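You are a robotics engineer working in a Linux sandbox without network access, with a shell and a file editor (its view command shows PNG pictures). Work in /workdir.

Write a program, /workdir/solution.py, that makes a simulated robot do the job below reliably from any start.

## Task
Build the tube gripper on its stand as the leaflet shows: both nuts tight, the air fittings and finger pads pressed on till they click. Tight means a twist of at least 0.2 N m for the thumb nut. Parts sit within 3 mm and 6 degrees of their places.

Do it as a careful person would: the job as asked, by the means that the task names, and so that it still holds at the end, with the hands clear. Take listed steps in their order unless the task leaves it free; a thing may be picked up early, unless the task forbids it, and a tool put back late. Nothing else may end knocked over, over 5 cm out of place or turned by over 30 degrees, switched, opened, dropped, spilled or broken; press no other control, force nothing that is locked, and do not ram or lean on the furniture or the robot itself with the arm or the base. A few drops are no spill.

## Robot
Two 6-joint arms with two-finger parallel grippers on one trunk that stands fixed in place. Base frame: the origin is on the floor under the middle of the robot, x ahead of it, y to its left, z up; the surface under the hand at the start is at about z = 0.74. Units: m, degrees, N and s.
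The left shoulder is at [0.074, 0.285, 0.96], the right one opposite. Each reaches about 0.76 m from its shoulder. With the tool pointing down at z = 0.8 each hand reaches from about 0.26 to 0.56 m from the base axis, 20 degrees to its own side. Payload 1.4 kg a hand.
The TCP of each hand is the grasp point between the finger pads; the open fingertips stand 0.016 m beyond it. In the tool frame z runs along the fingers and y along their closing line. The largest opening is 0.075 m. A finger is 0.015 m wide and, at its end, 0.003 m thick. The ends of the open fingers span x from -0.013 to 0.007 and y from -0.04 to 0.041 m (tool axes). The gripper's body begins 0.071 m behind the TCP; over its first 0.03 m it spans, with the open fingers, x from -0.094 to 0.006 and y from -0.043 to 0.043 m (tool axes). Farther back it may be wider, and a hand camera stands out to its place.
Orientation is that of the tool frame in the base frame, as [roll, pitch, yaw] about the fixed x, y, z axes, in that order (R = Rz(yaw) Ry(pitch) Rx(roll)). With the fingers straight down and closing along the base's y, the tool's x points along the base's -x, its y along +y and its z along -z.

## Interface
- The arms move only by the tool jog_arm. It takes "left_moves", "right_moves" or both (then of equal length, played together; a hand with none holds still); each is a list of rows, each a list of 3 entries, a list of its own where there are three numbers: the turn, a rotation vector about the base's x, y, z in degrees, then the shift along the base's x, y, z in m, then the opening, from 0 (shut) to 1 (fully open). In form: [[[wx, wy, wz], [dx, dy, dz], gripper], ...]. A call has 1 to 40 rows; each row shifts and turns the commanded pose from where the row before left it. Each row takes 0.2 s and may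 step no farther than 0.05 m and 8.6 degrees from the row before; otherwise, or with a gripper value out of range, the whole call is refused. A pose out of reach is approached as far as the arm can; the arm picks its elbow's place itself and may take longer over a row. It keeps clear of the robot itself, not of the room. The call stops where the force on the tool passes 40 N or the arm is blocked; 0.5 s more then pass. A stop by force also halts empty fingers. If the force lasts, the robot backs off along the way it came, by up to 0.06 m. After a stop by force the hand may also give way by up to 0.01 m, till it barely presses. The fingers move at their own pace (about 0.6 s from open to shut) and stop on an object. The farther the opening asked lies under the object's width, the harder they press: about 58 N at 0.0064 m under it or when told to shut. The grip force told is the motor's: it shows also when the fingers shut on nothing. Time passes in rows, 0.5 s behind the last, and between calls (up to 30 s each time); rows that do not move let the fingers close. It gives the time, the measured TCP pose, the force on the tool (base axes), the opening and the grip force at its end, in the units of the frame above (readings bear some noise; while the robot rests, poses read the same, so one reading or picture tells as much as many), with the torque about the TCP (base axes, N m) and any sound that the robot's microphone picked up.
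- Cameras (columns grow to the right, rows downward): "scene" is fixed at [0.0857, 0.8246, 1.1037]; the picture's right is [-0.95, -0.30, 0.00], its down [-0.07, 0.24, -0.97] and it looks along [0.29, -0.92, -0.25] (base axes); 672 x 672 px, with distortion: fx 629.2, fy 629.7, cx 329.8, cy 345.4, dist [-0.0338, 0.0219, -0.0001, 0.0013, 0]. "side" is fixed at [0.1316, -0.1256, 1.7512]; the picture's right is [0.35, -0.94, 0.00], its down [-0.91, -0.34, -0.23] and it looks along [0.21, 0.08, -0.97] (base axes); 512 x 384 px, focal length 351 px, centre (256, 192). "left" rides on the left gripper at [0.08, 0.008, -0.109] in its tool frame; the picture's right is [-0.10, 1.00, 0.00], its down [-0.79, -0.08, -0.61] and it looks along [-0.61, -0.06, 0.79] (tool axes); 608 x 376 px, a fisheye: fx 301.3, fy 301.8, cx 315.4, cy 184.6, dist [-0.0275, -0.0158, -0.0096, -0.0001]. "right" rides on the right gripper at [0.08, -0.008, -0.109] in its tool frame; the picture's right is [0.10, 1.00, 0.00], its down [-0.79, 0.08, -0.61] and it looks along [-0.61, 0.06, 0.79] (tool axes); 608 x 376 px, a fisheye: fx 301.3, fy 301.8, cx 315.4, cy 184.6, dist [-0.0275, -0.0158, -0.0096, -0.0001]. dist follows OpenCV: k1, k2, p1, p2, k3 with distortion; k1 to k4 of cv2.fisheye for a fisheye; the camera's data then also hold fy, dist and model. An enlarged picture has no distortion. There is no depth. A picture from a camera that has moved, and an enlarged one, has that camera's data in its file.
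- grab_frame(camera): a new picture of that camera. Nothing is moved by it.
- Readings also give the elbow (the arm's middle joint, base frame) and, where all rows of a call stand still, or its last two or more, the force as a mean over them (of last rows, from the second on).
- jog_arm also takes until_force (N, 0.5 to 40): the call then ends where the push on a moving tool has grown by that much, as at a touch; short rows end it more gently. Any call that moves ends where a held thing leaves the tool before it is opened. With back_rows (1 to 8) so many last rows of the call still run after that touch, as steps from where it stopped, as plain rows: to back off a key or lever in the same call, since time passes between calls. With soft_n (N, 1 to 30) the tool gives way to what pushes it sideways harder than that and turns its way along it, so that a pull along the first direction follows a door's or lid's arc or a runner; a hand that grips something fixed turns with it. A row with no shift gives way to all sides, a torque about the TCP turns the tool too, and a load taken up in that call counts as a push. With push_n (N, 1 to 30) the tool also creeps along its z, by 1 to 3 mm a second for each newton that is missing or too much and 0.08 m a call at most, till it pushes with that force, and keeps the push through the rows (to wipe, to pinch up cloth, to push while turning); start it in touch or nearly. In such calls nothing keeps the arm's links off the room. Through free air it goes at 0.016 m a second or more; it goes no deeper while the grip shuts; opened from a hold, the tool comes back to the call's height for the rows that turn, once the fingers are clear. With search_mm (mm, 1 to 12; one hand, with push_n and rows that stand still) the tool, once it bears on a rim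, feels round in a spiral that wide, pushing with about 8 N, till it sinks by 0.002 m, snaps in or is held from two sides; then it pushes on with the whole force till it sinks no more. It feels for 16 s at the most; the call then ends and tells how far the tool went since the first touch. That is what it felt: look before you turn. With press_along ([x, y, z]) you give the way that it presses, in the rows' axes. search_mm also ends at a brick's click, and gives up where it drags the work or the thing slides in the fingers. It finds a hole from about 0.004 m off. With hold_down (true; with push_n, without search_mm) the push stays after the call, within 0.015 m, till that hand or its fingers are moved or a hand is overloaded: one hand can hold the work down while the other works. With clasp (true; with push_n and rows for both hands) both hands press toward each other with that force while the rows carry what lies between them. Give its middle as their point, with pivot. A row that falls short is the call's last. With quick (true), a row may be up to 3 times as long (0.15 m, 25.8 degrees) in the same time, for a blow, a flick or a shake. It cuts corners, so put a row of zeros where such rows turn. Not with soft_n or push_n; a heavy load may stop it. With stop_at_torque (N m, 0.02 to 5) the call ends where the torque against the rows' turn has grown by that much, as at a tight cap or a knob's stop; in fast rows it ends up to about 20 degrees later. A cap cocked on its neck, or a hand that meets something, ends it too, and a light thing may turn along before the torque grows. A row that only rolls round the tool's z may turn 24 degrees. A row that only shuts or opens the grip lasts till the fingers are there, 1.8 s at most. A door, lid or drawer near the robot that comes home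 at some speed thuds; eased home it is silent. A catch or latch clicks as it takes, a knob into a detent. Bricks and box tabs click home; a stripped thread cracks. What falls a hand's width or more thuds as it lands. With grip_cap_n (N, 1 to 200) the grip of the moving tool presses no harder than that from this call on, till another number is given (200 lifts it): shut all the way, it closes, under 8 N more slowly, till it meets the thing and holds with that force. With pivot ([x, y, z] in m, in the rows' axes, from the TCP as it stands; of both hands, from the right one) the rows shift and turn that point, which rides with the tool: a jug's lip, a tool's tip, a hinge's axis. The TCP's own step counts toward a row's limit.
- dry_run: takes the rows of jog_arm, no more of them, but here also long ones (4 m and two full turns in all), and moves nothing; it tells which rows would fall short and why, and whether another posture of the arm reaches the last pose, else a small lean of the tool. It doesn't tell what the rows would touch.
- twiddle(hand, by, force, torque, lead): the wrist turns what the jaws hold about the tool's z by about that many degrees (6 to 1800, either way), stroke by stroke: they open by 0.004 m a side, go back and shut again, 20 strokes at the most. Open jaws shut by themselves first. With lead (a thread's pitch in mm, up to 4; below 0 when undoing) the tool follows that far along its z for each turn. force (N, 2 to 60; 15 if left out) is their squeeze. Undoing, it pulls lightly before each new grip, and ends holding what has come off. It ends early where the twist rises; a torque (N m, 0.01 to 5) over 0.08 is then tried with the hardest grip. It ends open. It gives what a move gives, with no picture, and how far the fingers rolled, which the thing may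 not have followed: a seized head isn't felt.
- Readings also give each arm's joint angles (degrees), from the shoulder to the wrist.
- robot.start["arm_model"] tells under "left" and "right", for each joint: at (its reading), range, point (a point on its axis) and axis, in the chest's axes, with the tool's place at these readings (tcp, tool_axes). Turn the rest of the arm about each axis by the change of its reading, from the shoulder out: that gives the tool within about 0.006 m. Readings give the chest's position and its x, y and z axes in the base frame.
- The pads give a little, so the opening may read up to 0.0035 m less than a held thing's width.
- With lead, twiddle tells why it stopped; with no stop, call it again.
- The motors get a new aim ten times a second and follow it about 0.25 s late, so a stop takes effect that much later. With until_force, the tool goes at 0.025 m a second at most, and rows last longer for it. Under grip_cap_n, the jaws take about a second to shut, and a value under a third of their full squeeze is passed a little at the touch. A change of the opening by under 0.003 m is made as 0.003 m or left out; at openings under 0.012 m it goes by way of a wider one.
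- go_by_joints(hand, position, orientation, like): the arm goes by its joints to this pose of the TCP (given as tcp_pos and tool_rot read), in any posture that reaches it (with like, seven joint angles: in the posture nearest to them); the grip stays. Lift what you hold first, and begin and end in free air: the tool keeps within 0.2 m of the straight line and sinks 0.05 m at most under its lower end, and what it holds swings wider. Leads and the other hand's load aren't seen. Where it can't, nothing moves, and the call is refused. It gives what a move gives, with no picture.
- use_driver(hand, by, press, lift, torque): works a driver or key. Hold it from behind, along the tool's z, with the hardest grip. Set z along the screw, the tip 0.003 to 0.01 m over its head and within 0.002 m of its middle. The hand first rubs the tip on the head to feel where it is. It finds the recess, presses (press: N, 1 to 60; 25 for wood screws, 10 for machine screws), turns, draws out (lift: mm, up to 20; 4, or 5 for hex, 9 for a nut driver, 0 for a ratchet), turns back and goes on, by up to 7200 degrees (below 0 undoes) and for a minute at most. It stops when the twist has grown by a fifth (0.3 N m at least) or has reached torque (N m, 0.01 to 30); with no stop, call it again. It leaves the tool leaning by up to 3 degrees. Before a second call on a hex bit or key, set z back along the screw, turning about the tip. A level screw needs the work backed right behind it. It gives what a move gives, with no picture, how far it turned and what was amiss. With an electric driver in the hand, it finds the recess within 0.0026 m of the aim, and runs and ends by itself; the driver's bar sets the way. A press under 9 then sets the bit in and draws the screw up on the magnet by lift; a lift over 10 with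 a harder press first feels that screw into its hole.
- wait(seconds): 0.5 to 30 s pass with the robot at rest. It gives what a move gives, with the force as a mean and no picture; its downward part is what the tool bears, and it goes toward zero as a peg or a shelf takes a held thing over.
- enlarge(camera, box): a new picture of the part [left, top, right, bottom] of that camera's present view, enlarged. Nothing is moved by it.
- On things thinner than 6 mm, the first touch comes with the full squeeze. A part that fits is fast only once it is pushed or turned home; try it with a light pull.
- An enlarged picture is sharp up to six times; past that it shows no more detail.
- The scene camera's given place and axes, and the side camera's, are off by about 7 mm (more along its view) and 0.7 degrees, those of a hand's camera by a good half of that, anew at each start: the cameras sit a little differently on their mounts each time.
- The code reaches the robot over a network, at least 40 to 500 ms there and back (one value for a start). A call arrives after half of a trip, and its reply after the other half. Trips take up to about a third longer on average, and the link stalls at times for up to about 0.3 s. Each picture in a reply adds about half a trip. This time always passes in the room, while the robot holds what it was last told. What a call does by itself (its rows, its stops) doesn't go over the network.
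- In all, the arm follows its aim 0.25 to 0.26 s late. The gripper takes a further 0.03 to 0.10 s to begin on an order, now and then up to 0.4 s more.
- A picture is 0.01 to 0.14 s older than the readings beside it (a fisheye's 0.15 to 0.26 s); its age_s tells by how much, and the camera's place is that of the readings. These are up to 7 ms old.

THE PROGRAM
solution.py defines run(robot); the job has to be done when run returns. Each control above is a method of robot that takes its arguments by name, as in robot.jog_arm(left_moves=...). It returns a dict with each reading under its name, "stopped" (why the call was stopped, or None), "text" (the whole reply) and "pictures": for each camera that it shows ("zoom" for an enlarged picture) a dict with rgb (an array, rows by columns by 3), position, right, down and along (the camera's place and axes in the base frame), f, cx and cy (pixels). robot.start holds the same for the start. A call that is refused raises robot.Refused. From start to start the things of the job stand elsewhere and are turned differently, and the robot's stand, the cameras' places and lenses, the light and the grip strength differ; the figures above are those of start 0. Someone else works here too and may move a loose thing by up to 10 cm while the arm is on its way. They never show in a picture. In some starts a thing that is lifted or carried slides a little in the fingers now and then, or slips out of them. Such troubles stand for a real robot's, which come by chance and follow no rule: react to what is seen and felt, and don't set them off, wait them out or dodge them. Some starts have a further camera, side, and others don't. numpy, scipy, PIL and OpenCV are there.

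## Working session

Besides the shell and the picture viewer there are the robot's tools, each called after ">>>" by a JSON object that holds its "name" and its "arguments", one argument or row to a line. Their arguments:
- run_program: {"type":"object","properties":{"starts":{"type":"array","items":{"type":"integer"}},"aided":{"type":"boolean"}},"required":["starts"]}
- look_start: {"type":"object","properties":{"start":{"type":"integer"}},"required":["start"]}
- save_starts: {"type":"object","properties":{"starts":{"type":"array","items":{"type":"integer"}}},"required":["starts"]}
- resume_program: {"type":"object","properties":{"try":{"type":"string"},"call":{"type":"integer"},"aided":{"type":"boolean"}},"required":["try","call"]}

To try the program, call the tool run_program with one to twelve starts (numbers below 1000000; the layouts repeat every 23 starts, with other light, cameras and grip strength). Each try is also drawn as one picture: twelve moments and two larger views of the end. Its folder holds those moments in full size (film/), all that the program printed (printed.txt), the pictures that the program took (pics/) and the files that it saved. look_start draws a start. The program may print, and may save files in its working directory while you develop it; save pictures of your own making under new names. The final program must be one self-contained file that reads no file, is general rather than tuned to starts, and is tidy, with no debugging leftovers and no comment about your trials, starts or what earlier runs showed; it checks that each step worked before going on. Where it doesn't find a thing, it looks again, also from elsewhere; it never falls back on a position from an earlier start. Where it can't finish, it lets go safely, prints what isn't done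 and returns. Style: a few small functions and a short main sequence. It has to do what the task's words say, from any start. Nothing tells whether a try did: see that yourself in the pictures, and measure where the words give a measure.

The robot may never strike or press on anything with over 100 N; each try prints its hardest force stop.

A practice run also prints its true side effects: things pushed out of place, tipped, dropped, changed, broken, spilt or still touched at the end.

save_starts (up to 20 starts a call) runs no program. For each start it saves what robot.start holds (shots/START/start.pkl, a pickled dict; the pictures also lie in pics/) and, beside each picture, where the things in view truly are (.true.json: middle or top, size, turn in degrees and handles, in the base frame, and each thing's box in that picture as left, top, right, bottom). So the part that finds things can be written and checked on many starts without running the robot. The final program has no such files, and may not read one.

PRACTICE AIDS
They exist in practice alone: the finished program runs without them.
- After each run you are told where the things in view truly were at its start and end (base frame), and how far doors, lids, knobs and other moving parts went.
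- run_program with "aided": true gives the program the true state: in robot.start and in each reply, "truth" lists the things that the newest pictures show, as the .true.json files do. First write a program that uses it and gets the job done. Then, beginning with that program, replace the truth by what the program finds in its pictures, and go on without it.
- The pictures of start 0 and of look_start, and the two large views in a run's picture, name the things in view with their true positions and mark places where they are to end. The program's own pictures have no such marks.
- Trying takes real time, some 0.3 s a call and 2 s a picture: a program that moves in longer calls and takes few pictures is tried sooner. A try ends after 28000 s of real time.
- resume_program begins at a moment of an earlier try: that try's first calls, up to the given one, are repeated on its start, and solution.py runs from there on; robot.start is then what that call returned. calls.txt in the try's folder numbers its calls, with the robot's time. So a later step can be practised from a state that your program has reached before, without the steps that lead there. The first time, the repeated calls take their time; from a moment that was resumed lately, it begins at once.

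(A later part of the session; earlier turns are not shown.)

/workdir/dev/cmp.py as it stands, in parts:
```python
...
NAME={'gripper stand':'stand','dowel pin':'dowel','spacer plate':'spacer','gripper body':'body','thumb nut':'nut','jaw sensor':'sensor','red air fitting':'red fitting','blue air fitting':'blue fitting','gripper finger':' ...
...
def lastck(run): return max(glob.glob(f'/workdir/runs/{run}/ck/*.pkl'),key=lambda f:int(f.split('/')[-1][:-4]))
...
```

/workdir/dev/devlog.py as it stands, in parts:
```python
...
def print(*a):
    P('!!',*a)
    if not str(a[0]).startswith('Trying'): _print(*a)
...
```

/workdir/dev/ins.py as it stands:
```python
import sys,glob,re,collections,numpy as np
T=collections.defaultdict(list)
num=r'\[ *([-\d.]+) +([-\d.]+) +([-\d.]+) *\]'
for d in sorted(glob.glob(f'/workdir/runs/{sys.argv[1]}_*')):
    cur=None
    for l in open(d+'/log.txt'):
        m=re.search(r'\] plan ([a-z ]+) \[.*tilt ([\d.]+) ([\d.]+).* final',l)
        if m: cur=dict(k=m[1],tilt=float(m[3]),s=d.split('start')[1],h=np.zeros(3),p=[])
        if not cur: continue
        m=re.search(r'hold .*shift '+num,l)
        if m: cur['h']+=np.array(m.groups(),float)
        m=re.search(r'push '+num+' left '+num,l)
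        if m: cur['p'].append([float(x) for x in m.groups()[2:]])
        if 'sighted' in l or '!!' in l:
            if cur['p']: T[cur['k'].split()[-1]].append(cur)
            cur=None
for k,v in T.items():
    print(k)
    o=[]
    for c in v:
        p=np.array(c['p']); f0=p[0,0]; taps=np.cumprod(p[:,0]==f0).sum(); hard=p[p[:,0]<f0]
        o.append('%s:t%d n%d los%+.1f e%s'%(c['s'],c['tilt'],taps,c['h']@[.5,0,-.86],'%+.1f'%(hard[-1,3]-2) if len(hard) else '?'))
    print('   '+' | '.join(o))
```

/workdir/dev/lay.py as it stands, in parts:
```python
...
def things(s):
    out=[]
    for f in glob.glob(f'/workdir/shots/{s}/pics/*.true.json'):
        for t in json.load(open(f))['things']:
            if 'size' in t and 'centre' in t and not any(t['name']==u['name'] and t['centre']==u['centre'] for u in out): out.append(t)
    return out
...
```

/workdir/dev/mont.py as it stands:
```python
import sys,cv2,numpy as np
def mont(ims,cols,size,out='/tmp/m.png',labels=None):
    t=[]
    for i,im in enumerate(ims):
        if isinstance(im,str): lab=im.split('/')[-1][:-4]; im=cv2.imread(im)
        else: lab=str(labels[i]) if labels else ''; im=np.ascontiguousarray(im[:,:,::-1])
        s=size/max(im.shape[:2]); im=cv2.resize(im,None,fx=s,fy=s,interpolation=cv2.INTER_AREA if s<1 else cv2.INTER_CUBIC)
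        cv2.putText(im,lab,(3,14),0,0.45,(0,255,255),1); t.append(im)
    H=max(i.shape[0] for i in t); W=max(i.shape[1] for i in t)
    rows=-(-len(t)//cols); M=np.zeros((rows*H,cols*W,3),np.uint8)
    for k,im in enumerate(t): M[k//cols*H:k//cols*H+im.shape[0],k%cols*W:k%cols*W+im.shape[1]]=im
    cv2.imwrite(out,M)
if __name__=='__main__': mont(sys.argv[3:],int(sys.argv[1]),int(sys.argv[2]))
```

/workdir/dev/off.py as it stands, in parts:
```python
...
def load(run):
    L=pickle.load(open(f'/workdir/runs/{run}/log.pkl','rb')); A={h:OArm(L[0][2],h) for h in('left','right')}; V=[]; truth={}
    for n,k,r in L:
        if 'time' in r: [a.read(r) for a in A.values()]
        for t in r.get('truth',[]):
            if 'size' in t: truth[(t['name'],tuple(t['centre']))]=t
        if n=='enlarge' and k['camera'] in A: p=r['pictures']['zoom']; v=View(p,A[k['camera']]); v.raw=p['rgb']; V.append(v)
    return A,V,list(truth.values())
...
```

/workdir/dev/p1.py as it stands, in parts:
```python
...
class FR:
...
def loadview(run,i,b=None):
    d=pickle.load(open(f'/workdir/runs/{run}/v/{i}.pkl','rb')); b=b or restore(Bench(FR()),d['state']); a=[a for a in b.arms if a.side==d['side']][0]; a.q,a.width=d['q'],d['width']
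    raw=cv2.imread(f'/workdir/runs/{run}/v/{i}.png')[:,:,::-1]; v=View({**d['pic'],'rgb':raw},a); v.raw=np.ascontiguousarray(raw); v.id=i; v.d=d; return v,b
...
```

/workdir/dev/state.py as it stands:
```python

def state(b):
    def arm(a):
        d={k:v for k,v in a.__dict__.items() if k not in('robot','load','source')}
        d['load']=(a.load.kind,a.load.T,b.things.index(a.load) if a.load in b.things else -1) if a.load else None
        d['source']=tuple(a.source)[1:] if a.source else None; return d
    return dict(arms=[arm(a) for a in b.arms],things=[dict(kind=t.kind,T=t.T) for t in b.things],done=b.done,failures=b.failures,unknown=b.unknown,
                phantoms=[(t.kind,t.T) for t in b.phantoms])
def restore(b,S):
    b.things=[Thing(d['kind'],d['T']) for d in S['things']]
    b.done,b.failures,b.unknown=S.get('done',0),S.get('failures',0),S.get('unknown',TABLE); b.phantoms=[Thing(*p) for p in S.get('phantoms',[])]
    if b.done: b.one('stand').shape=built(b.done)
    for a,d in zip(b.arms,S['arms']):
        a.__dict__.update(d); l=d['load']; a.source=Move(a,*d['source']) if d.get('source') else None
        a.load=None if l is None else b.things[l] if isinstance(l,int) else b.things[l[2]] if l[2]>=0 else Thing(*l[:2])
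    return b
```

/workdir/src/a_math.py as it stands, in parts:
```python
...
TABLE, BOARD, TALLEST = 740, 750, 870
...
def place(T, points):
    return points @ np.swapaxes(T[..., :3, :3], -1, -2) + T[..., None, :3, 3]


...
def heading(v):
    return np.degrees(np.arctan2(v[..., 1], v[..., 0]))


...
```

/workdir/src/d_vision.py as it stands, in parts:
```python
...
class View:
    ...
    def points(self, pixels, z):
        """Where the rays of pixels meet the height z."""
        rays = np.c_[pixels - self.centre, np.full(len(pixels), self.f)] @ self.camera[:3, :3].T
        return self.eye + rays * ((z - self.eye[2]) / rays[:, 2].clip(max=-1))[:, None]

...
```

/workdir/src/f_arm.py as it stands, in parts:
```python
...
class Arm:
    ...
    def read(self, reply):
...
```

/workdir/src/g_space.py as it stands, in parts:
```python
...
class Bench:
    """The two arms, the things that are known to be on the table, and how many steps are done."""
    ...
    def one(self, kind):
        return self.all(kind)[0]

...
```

View /tmp/m.png

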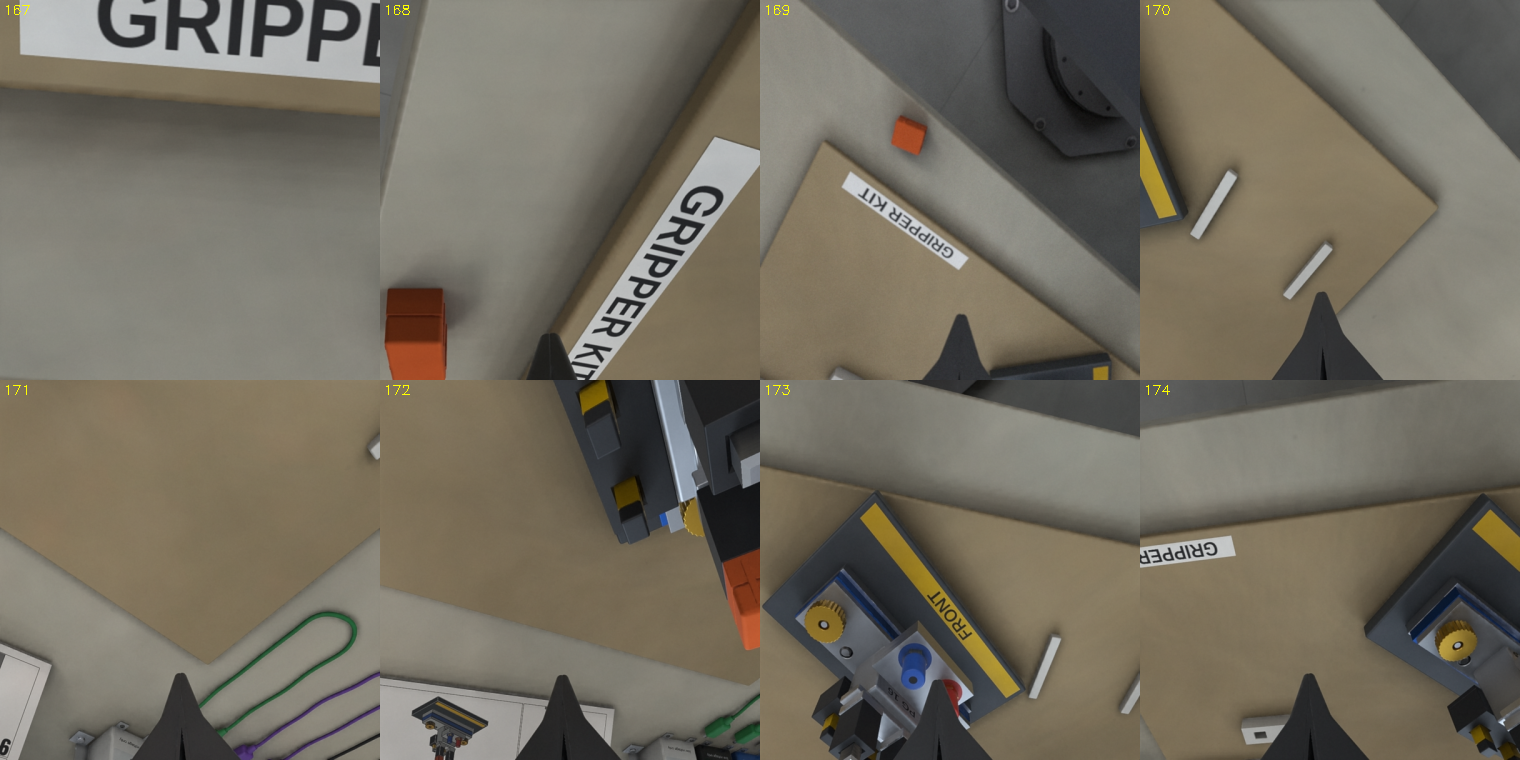

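```bash
cd /workdir; head -1 dev/cmp.py > /tmp/h.py; sed -n '2,5p' dev/cmp.py >> /tmp/h.py; cp /tmp/h.py dev/h.py; cat > /tmp/t1.py <<'E'
exec(open('/workdir/dev/h.py').read())
for s in range(20):
    tr=things(s)
    xs=np.array([t['centre'][:2] for t in tr if t['name'] in NAME])*1000
    print(s, xs.min(0).round(), xs.max(0).round(), end=' | ')
print([t['name'] for t in tr])
b=restore(Bench(FR()),pickle.load(open(lastck('037_start4'),'rb')))
T=b.one('board').T; print(T[:3,3],heading(T[:3,0]), place(inv(T),np.array([[259,-221,750.]])))
v,b=loadview('037_start4',169)
for px in ([560,215],[380,0],[1000,550]):
    p=v.points(np.array([px],float)*v.rgb.shape[0]/1000,TABLE); print(v.rgb.shape,p.round(),place(inv(T),p).round())
E
python /tmp/t1.py; cat dev/p1.py | head -30
```

```text
0 [ 238. -259.] [562. 265.] | 1 [ 329. -117.] [672. 502.] | 2 [280. -92.] [556. 485.] | 3 [ 275. -176.] [613. 383.] | 4 [ 274. -295.] [608. 329.] | 5 [ 379. -106.] [698. 462.] | 6 [ 262. -218.] [597. 380.] | 7 [ 301. -246.] [602. 302.] | 8 [ 268. -207.] [595. 325.] | 9 [ 224. -138.] [560. 410.] | 10 [ 282. -117.] [629. 422.] | 11 [ 333. -180.] [660. 426.] | 12 [ 230. -116.] [552. 470.] | 13 [ 347. -278.] [657. 218.] | 14 [ 266. -197.] [652. 350.] | 15 [ 346. -210.] [612. 338.] | 16 [ 225. -172.] [614. 366.] | 17 [270. -58.] [666. 409.] | 18 [ 260. -315.] [587. 310.] | 19 [ 322. -136.] [668. 414.] | ['gripper stand', 'spacer plate', 'gripper body', 'dowel pin', 'jaw sensor', 'gripper finger', 'dowel pin', 'jaw sensor', 'gripper finger', 'thumb nut', 'red air fitting', 'finger pad', 'thumb nut', 'blue air fitting', 'finger pad', 'beige kit board']
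[459.7   25.33 749.97] -91.07814832406322 [[ 250.06 -196.03    0.04]]
(608, 608, 3) [[ 201. -208.  740.]] [[ 238. -255.  -10.]]
(608, 608, 3) [[ 193. -266.  740.]] [[ 297. -261.  -10.]]
(608, 608, 3) [[186. -49. 740.]] [[  80. -272.  -10.]]
import sys,time; src=''.join(open(f'/workdir/src/{f}').read() for f in sorted(__import__('os').listdir('/workdir/src')) if f.endswith('.py')); exec(compile(src,'lib','exec'))
np.set_printoptions(suppress=True,precision=2,linewidth=190)
import pickle
class FR:
    def __init__(s,n=0): s.start=pickle.load(open(f'/workdir/shots/{n}/start.pkl','rb'))
exec(open('/workdir/dev/state.py').read())
def loadview(run,i,b=None):
    d=pickle.load(open(f'/workdir/runs/{run}/v/{i}.pkl','rb')); b=b or restore(Bench(FR()),d['state']); a=[a for a in b.arms if a.side==d['side']][0]; a.q,a.width=d['q'],d['width']
    raw=cv2.imread(f'/workdir/runs/{run}/v/{i}.png')[:,:,::-1]; v=View({**d['pic'],'rgb':raw},a); v.raw=np.ascontiguousarray(raw); v.id=i; v.d=d; return v,b
if __name__=='__main__':
    v,b=loadview('016_start0',40); stand=b.one('stand'); print([len(p) for p in hand_points(30)])
    for k,rel in(('spacer',at()),('body',at(z=12)),('red fitting',at(-16,-40,48)),('pad',at(18,0,122)),('nut',at(62,0,19))):
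        t0=time.time(); G=grips(k)[0]; t1=time.time(); t=b.all(k)[-1]; m=plan(b,t,[stand.T@rel],45)
        print(k,G.shape,round(t1-t0,1),round(time.time()-t1,1),m.arm.side,'w',m.width,'open',m.opening,m.release,'tilt',angle((t.T@m.grip)[:3,2],-Z).round(),angle((m.T@m.grip)[:3,2],-Z).round(),'q',m.arm.reach(t.T@m.grip).round(),m.arm.reach(m.T@m.grip).round(),m.final,m.T[:3,3])
```

```bash
cd /workdir; awk -F'[][ ]' '{n=$2+0} (n>=1025&&n<=1345)' runs/037_start1/log.txt | cut -c1-210 | grep -v "fit stand" | head -90
```

```text
[1029 1925s c264]     push [-0. -0. -2.] left [ 0.4  0.2 -1.7] F [-0.5, 0.2, 0.6] w 19.5
[1030 1928s c264]     push [-0. -0. -5.] left [ 0.8 -0.1  2.2] F [4.1, -1.1, 6.8] w 19.5
[1031 1929s c264]     push [-0. -0. -2.] left [ 0.4 -0.1 -0.4] F [0.0, -0.7, 2.2] w 19.5
[1037 1936s c264] sighted finger [ 0.   0.4 -0.6 -0.2  0.1 -0.1]
[1037 1936s c264] DONE finger failures 0 45s
[1037 1936s c264] CHECK step 12 pad 1037
[1037 1936s c264] - insert
[1037 1936s c266] plan pad [679. 154. 750.] left skew [ 0. -0.  0.] w 20 open 37.5 36.0 tilt 45.0 45.0 q [-20.  80.  33.  35. -34. -39.] [-52.  32. 128. -23. -17. -13.] ('stage', array([356., -23., 760.]), np.f
[1037 1936s c266] - pick
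[1040 1943s c266]    obs pad v 227 sup 0.65 col 0.90 turn [-0.5  0.4  0.3] shift [0.3 0.3 3.6]
[1048 1952s c267]    hold pad v 228 sup 0.75 col 0.88 turn [-0.9  0.3 -1.2] shift [ 0.4 -0.6  2.3]
[1048 1952s c267] - put_down
[1049 1955s c267]    > stopped in row 10 (left hand): the force on the tool passed its limit at 40 N (the readings are from after the stop); the commanded pose is now the measured one
[1049 1955s c267] - recover
[1049 1955s c267] !! Trying again: the left arm stopped: stopped in row 10 (left hand): the force on the tool passed its limit at 40 N (the readings are from after the stop); the commanded pose is now the measu
[1051 1957s c267] - put_down
[1053 1960s c267]    anchor before [-0.2 -1.   0.6 -2.  -0.9  0.1] after [ 0.1  0.1 -0.1  0.  -0.  -0. ]
[1056 1963s c267]    hold pad v 229 sup 0.74 col 0.86 turn [-0.1 -0.1 -0.3] shift [-0.2  0.4  0.7]
[1059 1967s c267]     push [-0.  -0.  -1.5] left [-2.4  0.7 -1.8] F [-5.8, 1.2, 3.4] w 18.2
[1064 1974s c267] - insert
[1064 1974s c269] plan pad [377.  37. 757.] left skew [-0.  0. -0.] w 20 open 36.0 36.0 tilt 1.0 0.0 q [-37.  51.  80.  49.  -1. -29.] [-52.  45.  91.  44.  -2. 101.] ('stage', array([369.,   3., 758.]), np.flo
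[1064 1974s c269] - pick
[1067 1979s c269]    obs pad v 230 sup 0.86 col 0.99 turn [-0.   0.   0.6] shift [-1.9  0.2  2.7]
[1074 1988s c269]    hold pad v 231 sup 0.79 col 0.97 turn [ 0.4 -0.4 -0.1] shift [-1.  -0.5  1.4]
[1074 1988s c269] - put_down
[1077 1994s c270]    hold pad v 232 sup 0.73 col 0.94 turn [ 0.   0.6 -0. ] shift [-0.1 -0.   0.1]
[1079 1996s c270]     push [-0.  -0.  -1.5] left [-0.7  0.6  0.9] F [1.5, -0.3, 3.1] w 18.2
[1082 2000s c270] plan pad [360.  -1. 759.] left skew [-0. -0.  0.] w 20 open 36.0 36.0 tilt 45.0 45.0 q [-67.  57.  90.  41. -47.  83.] [ -9.  17. 108.  16. -22. -19.] final
[1082 2000s c270] - pick
[1085 2004s c270]    obs pad v 233 sup 0.80 col 0.96 turn [ 0.2 -1.8  0. ] shift [1.3 0.4 2.4]
[1092 2013s c270]    hold pad v 234 sup 0.76 col 0.98 turn [-0.  -1.3  0.5] shift [-1.4 -0.8  4.4]
[1098 2024s c271]    hold pad v 236 sup 0.76 col 0.90 turn [ 0.1 -0.2  0. ] shift [-0.2  0.   0.3]
[1104 2031s c271]     push [-0. -0. -7.] left [ 1. -1. 11.] F [-0.5, -1.9, 11.5] w 19.2
[1107 2034s c271]    hold pad v 238 sup 0.75 col 0.92 turn [-0. -0. -0.] shift [ 0.1  0.2 -0.2]
[1112 2041s c271]     push [-0. -0. -7.] left [-0.3 -0.4  8.6] F [2.4, 0.1, 10.1] w 19.2
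[1117 2048s c272]     push [-0. -0. -7.] left [-9.9 -0.1 -9.5] F [0.8, 0.0, 3.8] w 19.2
[1118 2049s c272]     push [ -0.  -0. -10.] left [-9.1 -1.5 -8.5] F [-3.7, 1.0, 7.2] w 19.2
[1119 2050s c272]     push [-0. -0. -7.] left [-9.8  0.1 -9.4] F [0.2, -0.1, 3.5] w 19.2
[1120 2052s c272]     push_home moved [-1.3  0.7 -1.5]
[1131 2069s c275] sighted pad None
[1131 2069s c275] - survey
[1134 2074s c275] - insert
[1134 2074s c277] plan pad [679. 153. 754.] left skew [ -0. -12.   0.] w 20 open 38.5 36.0 tilt 45.0 45.0 q [-21.  80.  31.  37. -35. -40.] [-53.  42. 109. -13. -18. -14.] ('stage', array([392., -83., 760.]), n
[1134 2074s c277] - pick
[1137 2081s c277]    obs pad v 244 sup 0.74 col 0.88 turn [-0.8 -0.6  0.2] shift [-1.4 -2.  -1. ]
[1145 2090s c277]    hold pad v 245 sup 0.74 col 0.90 turn [ 0.2  0.4 -0.5] shift [-0.7 -0.5 -0.1]
[1145 2090s c277] - put_down
[1148 2096s c277]    hold pad v 246 sup 0.73 col 0.90 turn [-0.3  0.  -0. ] shift [ 0.4 -0.  -0.4]
[1150 2099s c277]     push [-0.  -0.  -1.5] left [-1.8  2.1  4.5] F [-4.2, 4.9, 3.5] w 18.2
[1153 2103s c277] plan pad [396. -73. 765.] left skew [0. 0. 0.] w 16 open 32.0 32.0 tilt 45.0 45.0 q [-38.  59.  70.  45.  42.  82.] [ 16.  40.  83.  54.  43. -93.] final
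[1153 2103s c277] - pick
[1156 2109s c278]    obs pad v 247 sup 0.80 col 0.98 turn [ 1.9 -0.3 -0.1] shift [-5.5  0.8 -1.5]
[1163 2117s c278]    hold pad v 248 sup 0.81 col 0.86 turn [-1.5  0.  -0.3] shift [-0.6 -0.7 -1.1]
[1169 2129s c279]    hold pad v 250 sup 0.72 col 0.88 turn [ 0.3 -0.1  0.1] shift [ 0.1  0.1 -0.2]
[1177 2139s c280]     push [-0. -0. -7.] left [0.4 0.3 1.4] F [-0.9, -1.1, 7.4] w 15.1
[1178 2141s c280]     push [ -0.  -0. -10.] left [ 0.6 -0.1  2.1] F [0.3, 1.5, 10.3] w 15.1
[1179 2142s c280]     push [-0. -0. -7.] left [ 0.2 -1.  -0.4] F [-0.7, -1.0, 5.4] w 15.3
[1185 2152s c280]     push_home moved [-0.3 -0.1 -0.3]
[1190 2161s c281] sighted pad [-0.2 -1.1 -0.5 -0.6  0.5  0.9]
[1190 2161s c281] - press
[1196 2170s c282]     push [-0. -0. -3.] left [-1.9 -0.5  4.7] F [0.5, 0.1, 6.1] w 0.0
[1199 2172s c282]    > heard: snap
[1200 2174s c282]     push [-0. -0. -3.] left [0.4 0.1 6. ] F [1.6, -0.2, 6.1] w 0.0
[1207 2185s c283]     push_home moved [-0.4 -1.3 -0.1]
[1211 2188s c284] sighted pad [-0.1 -0.8 -0.9 -0.8  0.4  0.7]
[1211 2188s c284] DONE pad failures 1 252s
[1211 2188s c284] CHECK step 13 pad 1211
[1211 2188s c284] - survey
[1264 2268s c289] inspect pad False v 271 [676.5 350.7 741.5] moved 0.0 tilt 2.0 sup 0.02 col 0.00 credit -0.38
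[1341 2379s c294] - recover
[1341 2379s c294] !! Trying again: no pad is to be seen
[1341 2379s c294] - survey
```

```bash
cd /workdir; python dev/ins.py 037 | tail -15; echo; awk -F'[][ ]' '{n=$2+0} (n>=835&&n<=1240)' runs/037_start25/log.txt | cut -c1-215 | grep -v "fit stand" | head -75
```

```text
   1:t15 n1 los+0.3 e+0.5 | 1:t0 n1 los-0.6 e+0.1 | 11:t45 n1 los-1.4 e+0.9 | 11:t15 n1 los+0.0 e-0.6 | 15:t1 n1 los-0.9 e+0.4 | 15:t15 n1 los+0.2 e-0.1 | 17:t0 n1 los-0.4 e+0.8 | 17:t60 n3 los+2.1 e+1.2 | 19:t45 n1 los+0.3 e+1.2 | 19:t0 n1 los-0.1 e+1.1 | 23:t15 n1 los+0.3 e+0.1 | 23:t0 n1 los-0.4 e+0.9 | 25:t0 n1 los-0.5 e+0.9 | 25:t15 n1 los+0.1 e-0.4 | 35:t30 n1 los-0.1 e+1.7 | 35:t0 n1 los+5.1 e+5.1 | 37:t0 n1 los-0.9 e-0.6 | 37:t30 n1 los-0.2 e+0.7 | 4:t1 n1 los+1.3 e+1.1 | 4:t0 n1 los-0.8 e-0.9 | 5:t45 n1 los+1.4 e+0.1 | 5:t0 n1 los-0.4 e-0.6 | 6:t0 n1 los-0.2 e+0.0 | 6:t0 n1 los-0.8 e-0.3
spacer
   1:t15 n1 los+0.1 e+2.1 | 11:t0 n1 los+2.8 e+2.9 | 15:t0 n1 los+0.2 e+1.0 | 17:t0 n1 los+0.3 e+0.1 | 19:t0 n1 los-1.0 e-0.6 | 23:t1 n1 los+1.5 e-0.5 | 25:t0 n1 los+1.5 e-0.4 | 35:t0 n1 los+0.4 e-0.2 | 37:t1 n1 los+0.6 e+2.1 | 4:t0 n1 los+0.1 e+0.3 | 5:t15 n1 los+0.3 e+2.3 | 6:t1 n1 los+0.5 e+1.9
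body
   1:t45 n1 los-2.9 e+1.1 | 11:t15 n1 los+1.5 e+1.2 | 15:t0 n1 los+1.2 e+2.0 | 17:t16 n1 los-0.8 e+2.1 | 19:t15 n1 los+0.6 e+1.0 | 23:t15 n1 los-2.9 e+1.1 | 25:t14 n1 los-2.4 e+0.5 | 35:t15 n1 los+0.3 e+1.8 | 37:t30 n1 los+1.7 e+1.3 | 4:t15 n1 los-0.5 e+1.3 | 5:t30 n1 los+1.5 e-0.1 | 6:t15 n1 los+2.9 e+3.1
nut
   1:t30 n1 los-0.4 e+0.3 | 1:t15 n1 los-0.1 e-1.6 | 11:t1 n1 los-1.5 e-1.3 | 11:t15 n1 los-0.2 e+0.4 | 15:t15 n1 los-0.2 e-1.8 | 15:t30 n1 los-0.6 e+2.3 | 17:t0 n1 los+0.6 e+0.2 | 17:t0 n1 los-0.4 e-1.5 | 19:t44 n1 los-0.2 e+0.0 | 19:t0 n1 los-0.7 e-2.0 | 23:t15 n1 los-0.1 e-2.5 | 23:t60 n1 los-0.2 e+0.5 | 25:t15 n1 los+0.2 e-1.6 | 25:t15 n1 los+0.1 e-1.8 | 35:t0 n1 los-0.6 e+0.5 | 35:t15 n1 los-0.2 e-1.0 | 37:t1 n1 los-0.9 e-0.8 | 37:t46 n1 los-0.3 e-1.3 | 4:t30 n1 los-0.7 e-0.6 | 4:t0 n1 los-1.5 e-1.7 | 5:t15 n2 los-0.2 e-2.4 | 5:t0 n1 los+0.7 e-1.2 | 6:t15 n1 los+0.2 e-2.7 | 6:t0 n1 los-1.2 e-1.0
sensor
   1:t15 n1 los+0.8 e+4.6 | 1:t0 n2 los+0.7 e-0.2 | 11:t30 n1 los+4.3 e+10.0 | 11:t15 n1 los-0.7 e-0.3 | 15:t1 n1 los+1.3 e+3.5 | 17:t15 n5 los+1.8 e-0.1 | 17:t15 n1 los-7.4 e+2.3 | 19:t15 n1 los+1.4 e+2.7 | 19:t15 n1 los-1.1 e+2.0 | 23:t15 n16 los+3.0 e+13.4 | 23:t15 n3 los+0.8 e+8.9 | 25:t0 n2 los+0.4 e-0.2 | 25:t0 n8 los+0.1 e+0.7 | 35:t15 n1 los-0.1 e+0.9 | 35:t15 n2 los+2.0 e+0.3 | 37:t16 n1 los+1.9 e+1.8 | 37:t60 n2 los-1.2 e+2.5 | 4:t15 n3 los+0.9 e+3.2 | 4:t15 n2 los+0.0 e+0.2 | 5:t15 n1 los+1.0 e+2.2 | 5:t15 n1 los-0.7 e+1.1 | 6:t15 n1 los+1.2 e+3.0 | 6:t15 n1 los+1.7 e+3.3
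fitting
   1:t45 n1 los+0.8 e+2.5 | 1:t60 n1 los-0.3 e+1.0 | 17:t45 n1 los+0.0 e+0.7 | 17:t45 n7 los+0.2 e-0.7 | 19:t45 n2 los-1.7 e-0.3 | 19:t60 n1 los-0.8 e+0.8 | 23:t45 n1 los+1.6 e+0.5 | 23:t60 n1 los+0.9 e+0.5 | 25:t45 n2 los-0.6 e-1.1 | 25:t45 n1 los+0.6 e-1.8 | 35:t45 n1 los+0.1 e-0.6 | 35:t45 n1 los+0.3 e+2.3 | 37:t45 n1 los-0.5 e+0.3 | 37:t60 n1 los-1.4 e+1.0 | 4:t45 n1 los-0.1 e+0.1 | 4:t45 n1 los+0.6 e+1.5 | 5:t45 n1 los+0.2 e+2.7 | 5:t45 n1 los+0.5 e+1.9 | 6:t45 n1 los+0.6 e+1.4 | 6:t45 n1 los+0.5 e+1.3
finger
   1:t14 n1 los-0.2 e+0.6 | 1:t15 n1 los-0.7 e+0.2 | 17:t15 n1 los+0.2 e+0.9 | 17:t15 n1 los+0.6 e+0.4 | 19:t30 n1 los-0.5 e+0.9 | 19:t15 n1 los+0.4 e-0.2 | 23:t15 n1 los+0.7 e+0.3 | 23:t30 n1 los+0.4 e+1.1 | 25:t0 n1 los-0.2 e-0.2 | 25:t0 n1 los-0.3 e-0.1 | 35:t15 n1 los+0.1 e-0.2 | 35:t30 n1 los-0.3 e+0.9 | 37:t30 n1 los+0.1 e+0.5 | 37:t30 n1 los+0.2 e-0.4 | 4:t30 n1 los-0.4 e+1.1 | 4:t15 n1 los-0.6 e+0.6 | 5:t15 n1 los-1.6 e+0.1 | 5:t15 n1 los+0.5 e-0.3 | 6:t45 n1 los+0.2 e-3.5 | 6:t45 n1 los+0.2 e+3.3
pad
   1:t45 n3 los-4.6 e-10.5 | 1:t45 n1 los+0.9 e+0.1 | 17:t45 n1 los+0.4 e-0.3 | 17:t15 n2 los-0.1 e-0.7 | 19:t45 n1 los-0.5 e-0.2 | 19:t60 n1 los-2.6 e-3.4 | 23:t45 n1 los-2.7 e-0.2 | 23:t15 n1 los-0.8 e-1.1 | 25:t0 n17 los-0.8 e? | 25:t15 n17 los-2.1 e? | 35:t45 n1 los-0.0 e+0.0 | 35:t60 n1 los-0.8 e+1.2 | 37:t45 n1 los+0.8 e+1.0 | 37:t60 n1 los-0.2 e+0.0 | 4:t45 n1 los-2.4 e+2.1 | 5:t60 n1 los-2.4 e+0.5 | 5:t45 n1 los+0.9 e+0.8 | 6:t45 n1 los-0.7 e-0.1 | 6:t45 n1 los+0.5 e-1.5

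[838 1567s c179]    obs pad v 147 sup 0.80 col 0.86 turn [ 0.6 -1.3  0.6] shift [ 1.6  4.1 -0.2]
[847 1577s c179]    hold pad v 148 sup 0.80 col 0.66 turn [-0.2  0.5 -0.5] shift [-1.2  0.1 -0.7]
[847 1577s c179] - put_down
[850 1584s c179]    hold pad v 149 sup 0.85 col 0.86 turn [ 0.1 -0.1  0. ] shift [-0.  -0.   0.1]
[851 1585s c179]    > stopped in row 1 (right hand): the force on the tool passed its limit at 44 N (the readings are from after the stop); the commanded pose is now the measured one
[851 1585s c179] - recover
[851 1585s c179] !! Trying again: the right arm stopped: stopped in row 1 (right hand): the force on the tool passed its limit at 44 N (the readings are from after the stop); the commanded pose is now the measured o
[853 1587s c179] - put_down
[855 1589s c179]    anchor before [-0.3 -1.3 -0.2  1.6 -1.2  0. ] after [-0.   0.1 -0.   0.  -0.1 -0.1]
[858 1595s c180]    hold pad v 150 sup 0.80 col 0.68 turn [-0. -0. -0.] shift [-0.1  0.1 -0. ]
[860 1598s c180]     push [-0.  -0.  -1.5] left [-2.5 -3.8  1.6] F [-1.9, -0.9, 7.3] w 18.6
[865 1604s c180] - insert
[865 1604s c181] plan pad [496. -93. 753.] right skew [ 0. -0.  0.] w 20 open 31.0 36.0 tilt 14.0 15.0 q [ 35.  76.  37.  72.  13. -57.] [ 42.  46.  94.  43. -14.  71.] ('stage', array([285.,  17., 770.]), np.float6
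[865 1604s c181] - pick
[868 1610s c182]    obs pad v 151 sup 0.99 col 0.92 turn [-4.8  6.3 -0.4] shift [ 0.6 -2.6  0.8]
[868 1610s c182] - recover
[868 1610s c182] !! Trying again: a pose is beyond the right arm's reach
[868 1610s c182] - survey
[880 1631s c188] inspect pad True v 155 [496.1 -92.4 752.6] moved 0.8 tilt 179.0 sup 0.69 col 0.88 credit 0.14
[880 1631s c188] - insert
[880 1631s c190] plan pad [333.  -2. 762.] right skew [-0. -3. -4.] w 20 open 38.0 36.0 tilt 59.0 30.0 q [ 43.  36. 147. -62. -14.  -9.] [ 32.  61.  73.  60. -26.  57.] ('stage', array([334.,  -6., 750.]), np.float6
[880 1631s c190] - pick
[883 1643s c190]    obs pad v 156 sup 0.77 col 0.86 turn [-1.2  0.5  0.6] shift [-0.9  0.4 -0.9]
[892 1653s c191]    hold pad v 157 sup 0.85 col 0.76 turn [ 0.1 -0.4  0.7] shift [1.5 0.1 0.7]
[892 1653s c191] - put_down
[895 1659s c191]    hold pad v 158 sup 0.88 col 0.90 turn [ 0.  -0.1  0. ] shift [ 0.1 -0.  -0. ]
[897 1661s c191]     push [-0.  -0.  -1.5] left [-0.8  0.9  5.8] F [-3.3, -1.4, 2.6] w 18.2
[900 1665s c192] plan pad [333.  -5. 766.] left skew [ 0. -0. -0.] w 20 open 36.0 36.0 tilt 0.0 0.0 q [-45.  51.  79.  50.   3. -20.] [ -3.  11. 106.  63.   3. -10.] final
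[900 1665s c192] - pick
[904 1675s c192]    obs pad v 159 sup 0.81 col 0.92 turn [ 0.8 -1.2  0.3] shift [ 2.9 -1.3 -3.3]
[914 1686s c192]    hold pad v 160 sup 0.79 col 0.95 turn [-0.7  2.4  0.4] shift [-0.8 -0.   0.6]
[920 1694s c193]    hold pad v 162 sup 0.76 col 0.93 turn [-0.   0.1  0. ] shift [ 0. -0.  0.]
[928 1703s c194]     push [-0. -0. -7.] left [ 0.3 -0.7  9.9] F [2.4, 1.1, 13.9] w 18.6
[931 1705s c194]    hold pad v 164 sup 0.76 col 0.95 turn [0. 0. 0.] shift [ 0. -0. -0.]
[937 1712s c195]     push [-0. -0. -7.] left [0.5 0.8 9. ] F [3.5, -1.7, 17.0] w 18.6
[942 1718s c195]     push [-0. -0. -7.] left [2.  0.3 9.5] F [4.3, 0.3, 12.9] w 18.6
[946 1722s c195]     push [-0. -0. -7.] left [3.5 0.6 8.7] F [3.5, 0.2, 12.3] w 18.6
[951 1728s c195]     push [-0. -0. -7.] left [ 2.2 -0.7  8.8] F [-3.2, 2.1, 9.4] w 18.6
[956 1733s c195]     push [-0. -0. -7.] left [ 1.2 -0.2  8.7] F [4.3, -0.7, 11.6] w 18.6
[959 1735s c195]    hold pad v 166 sup 0.75 col 0.92 turn [ 0.  -0.   0.1] shift [ 0.   0.  -0.1]
[965 1742s c196]     push [-0. -0. -7.] left [0.6 0.5 8.4] F [2.7, 1.5, 11.9] w 18.6
[969 1746s c196]     push [-0. -0. -7.] left [ 2.5 -0.3  8.5] F [4.0, 0.5, 12.3] w 18.6
[972 1750s c196]     push [-0. -0. -7.] left [ 3.1 -0.5  8.4] F [3.9, 0.5, 13.3] w 18.6
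[977 1755s c196]     push [-0. -0. -7.] left [ 1.1 -0.   8.7] F [4.3, -0.7, 12.2] w 18.6
[981 1760s c196]     push [-0. -0. -7.] left [ 2.1 -0.4  8.6] F [2.8, -0.4, 13.1] w 18.6
[984 1764s c196]     push [-0. -0. -7.] left [ 2.4 -0.3  8.5] F [3.9, -0.8, 11.9] w 18.6
[988 1768s c196]     push [-0. -0. -7.] left [2.5 0.4 8.6] F [4.2, -0.2, 13.5] w 18.6
[993 1774s c196]     push [-0. -0. -7.] left [3.5 0.1 8.6] F [2.8, -0.6, 12.3] w 18.6
[997 1778s c196]     push [-0. -0. -7.] left [ 3.2 -0.2  8.6] F [3.1, 0.3, 11.7] w 18.6
[1001 1782s c196]     push [-0. -0. -7.] left [4.3 0.7 8.7] F [2.1, 0.1, 10.0] w 18.6
[1006 1788s c196]     push [-0. -0. -7.] left [2.4 0.6 8.4] F [0.7, -0.4, 12.1] w 18.6
[1006 1788s c196] - recover
[1006 1788s c196] !! Trying again: the pad does not go in
[1008 1790s c196] - put_down
[1011 1794s c196]    hold pad v 168 sup 0.80 col 0.93 turn [ 0.1 -0.1  0.1] shift [-0.  0.  0.]
[1015 1799s c196]     push [-0.  -0.  -1.5] left [-0.2  1.2 -0.1] F [-2.9, 2.8, 1.9] w 18.6
[1029 1820s c199] sighted pad None
[1029 1820s c199] - insert
[1029 1820s c201] plan pad [496. -92. 753.] right skew [ 5.  0. -0.] w 20 open 32.5 36.0 tilt 1.0 0.0 q [ 30.  66.  53.  60.  -1. -62.] [ 61.  42.  96.  40.   0. -90.] ('stage', array([297.,  29., 770.]), np.float64
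[1029 1820s c201] - pick
[1033 1833s c201]    obs pad v 172 sup 0.00 col 0.00 turn [-0. -0.  0.] shift [0. 0. 0.]
[1036 1838s c202] inspect pad True v 173 [498.1 -93.2 750.5] moved 2.9 tilt 179.0 sup 0.84 col 0.95 credit 0.34
[1047 1853s c202]    hold pad v 174 sup 0.75 col 0.87 turn [ 0.2  1.  -0.7] shift [-1.3 -0.3 -1.7]
[1047 1853s c202] - put_down
[1050 1857s c202]    hold pad v 176 sup 0.72 col 0.85 turn [ 0.1 -0.  -0.1] shift [-0.  -0.   0.1]
[1052 1860s c202]     push [-0.  -0.  -1.5] left [-0.9 -1.4  0.7] F [0.6, 0.3, 2.4] w 18.6
[1055 1863s c204] plan pad [298.  28. 761.] right skew [ 0. -0.  0.] w 16 open 32.0 32.0 tilt 45.0 45.0 q [ 53.  28. 138. -32.  -5.  -6.] [ 16.  46. 119.  -1. -43. 110.] ('stage', array([395., -62., 760.]), np.float
[1055 1863s c204] - pick
[1058 1870s c204]    obs pad v 177 sup 0.90 col 0.97 turn [-0.6  0.3  0.2] shift [1.  0.3 1.3]
[1067 1880s c204]    hold pad v 178 sup 0.76 col 0.84 turn [-0.1 -0.2 -0. ] shift [-1.7  0.1  1. ]
[1067 1880s c204] - put_down
[1070 1888s c204]    hold pad v 179 sup 0.87 col 0.86 turn [ 0.9 -0.   0. ] shift [ 0.4 -0.  -1. ]
[1071 1889s c204]    > stopped in row 1 (right hand): the force on the tool passed its limit at 42 N (the readings are from after the stop); the commanded pose is now the measured one
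[1071 1889s c204] - recover
[1071 1889s c204] !! Trying again: the right arm stopped: stopped in row 1 (right hand): the force on the tool passed its limit at 42 N (the readings are from after the stop); the commanded pose is now the measured 
```

```bash
cd /workdir; ls runs/037_start25/s | awk -F_ '$1>=146 && $1<=180' | tr '\n' ' '; rm -f /tmp/m.png; python dev/mont.py 5 310 runs/037_start25/s/{147,148,149,156,157,158,159,160,161,162,163,177,178,179}_*; awk -F'[][ ]' '{n=$2+0} (n>=830&&n<=838)' runs/037_start25/log.txt | cut -c1-260; grep "plan pad" runs/037_start25/log.txt | cut -c1-280 | tail -4
```

```text
146_hold_pad.jpg 147_obs_pad.jpg 148_hold_pad.jpg 149_hold_pad.jpg 150_hold_pad.jpg 151_obs_pad.jpg 155_pad.jpg 156_obs_pad.jpg 157_hold_pad.jpg 158_hold_pad.jpg 159_obs_pad.jpg 160_hold_pad.jpg 161_fit_stand.jpg 162_hold_pad.jpg 163_fit_stand.jpg 164_hold_pad.jpg 165_fit_stand.jpg 166_hold_pad.jpg 167_fit_stand.jpg 168_hold_pad.jpg 169_fit_stand.jpg 170_fit_stand.jpg 171_fit_stand.jpg 172_obs_pad.jpg 173_pad.jpg 174_hold_pad.jpg 176_hold_pad.jpg 177_obs_pad.jpg 178_hold_pad.jpg 179_hold_pad.jpg 180_hold_pad.jpg [831 1550s c176]     push [-0.  -0.  -1.5] left [-0.6  2.3  1.6] F [3.5, -3.8, 2.3] w 18.2
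[834 1554s c179] plan pad [333.  -4. 760.] right skew [-0. -0. -0.] w 20 open 36.0 36.0 tilt 45.0 45.0 q [ 44.  28. 138. -32. -12. -12.] [ 15.  46. 119.  -0. -43. 110.] ('stage', array([395., -52., 750.]), np.float64(0.0))
[834 1554s c179] - pick
[838 1567s c179]    obs pad v 147 sup 0.80 col 0.86 turn [ 0.6 -1.3  0.6] shift [ 1.6  4.1 -0.2]
[1029 1820s c201] plan pad [496. -92. 753.] right skew [ 5.  0. -0.] w 20 open 32.5 36.0 tilt 1.0 0.0 q [ 30.  66.  53.  60.  -1. -62.] [ 61.  42.  96.  40.   0. -90.] ('stage', array([297.,  29., 770.]), np.float64(180.0))
[1055 1863s c204] plan pad [298.  28. 761.] right skew [ 0. -0.  0.] w 16 open 32.0 32.0 tilt 45.0 45.0 q [ 53.  28. 138. -32.  -5.  -6.] [ 16.  46. 119.  -1. -43. 110.] ('stage', array([395., -62., 760.]), np.float64(90.0))
[1083 1906s c205] plan pad [335.  -5. 763.] left skew [ 0.  0. -0.] w 16 open 32.0 32.0 tilt 16.0 15.0 q [-46.  42.  95.  39.  19.  69.] [ -4.   0. 116.  62.  18.  79.] final
[1210 2062s c213] plan pad [298.  28. 763.] right skew [-0. -0.  0.] w 16 open 32.0 32.0 tilt 44.0 45.0 q [ 53.  27. 137. -30.  -5.  -6.] [ 16.  46. 119.  -1. -43. 110.] ('stage', array([395., -62., 760.]), np.float64(90.0))
```

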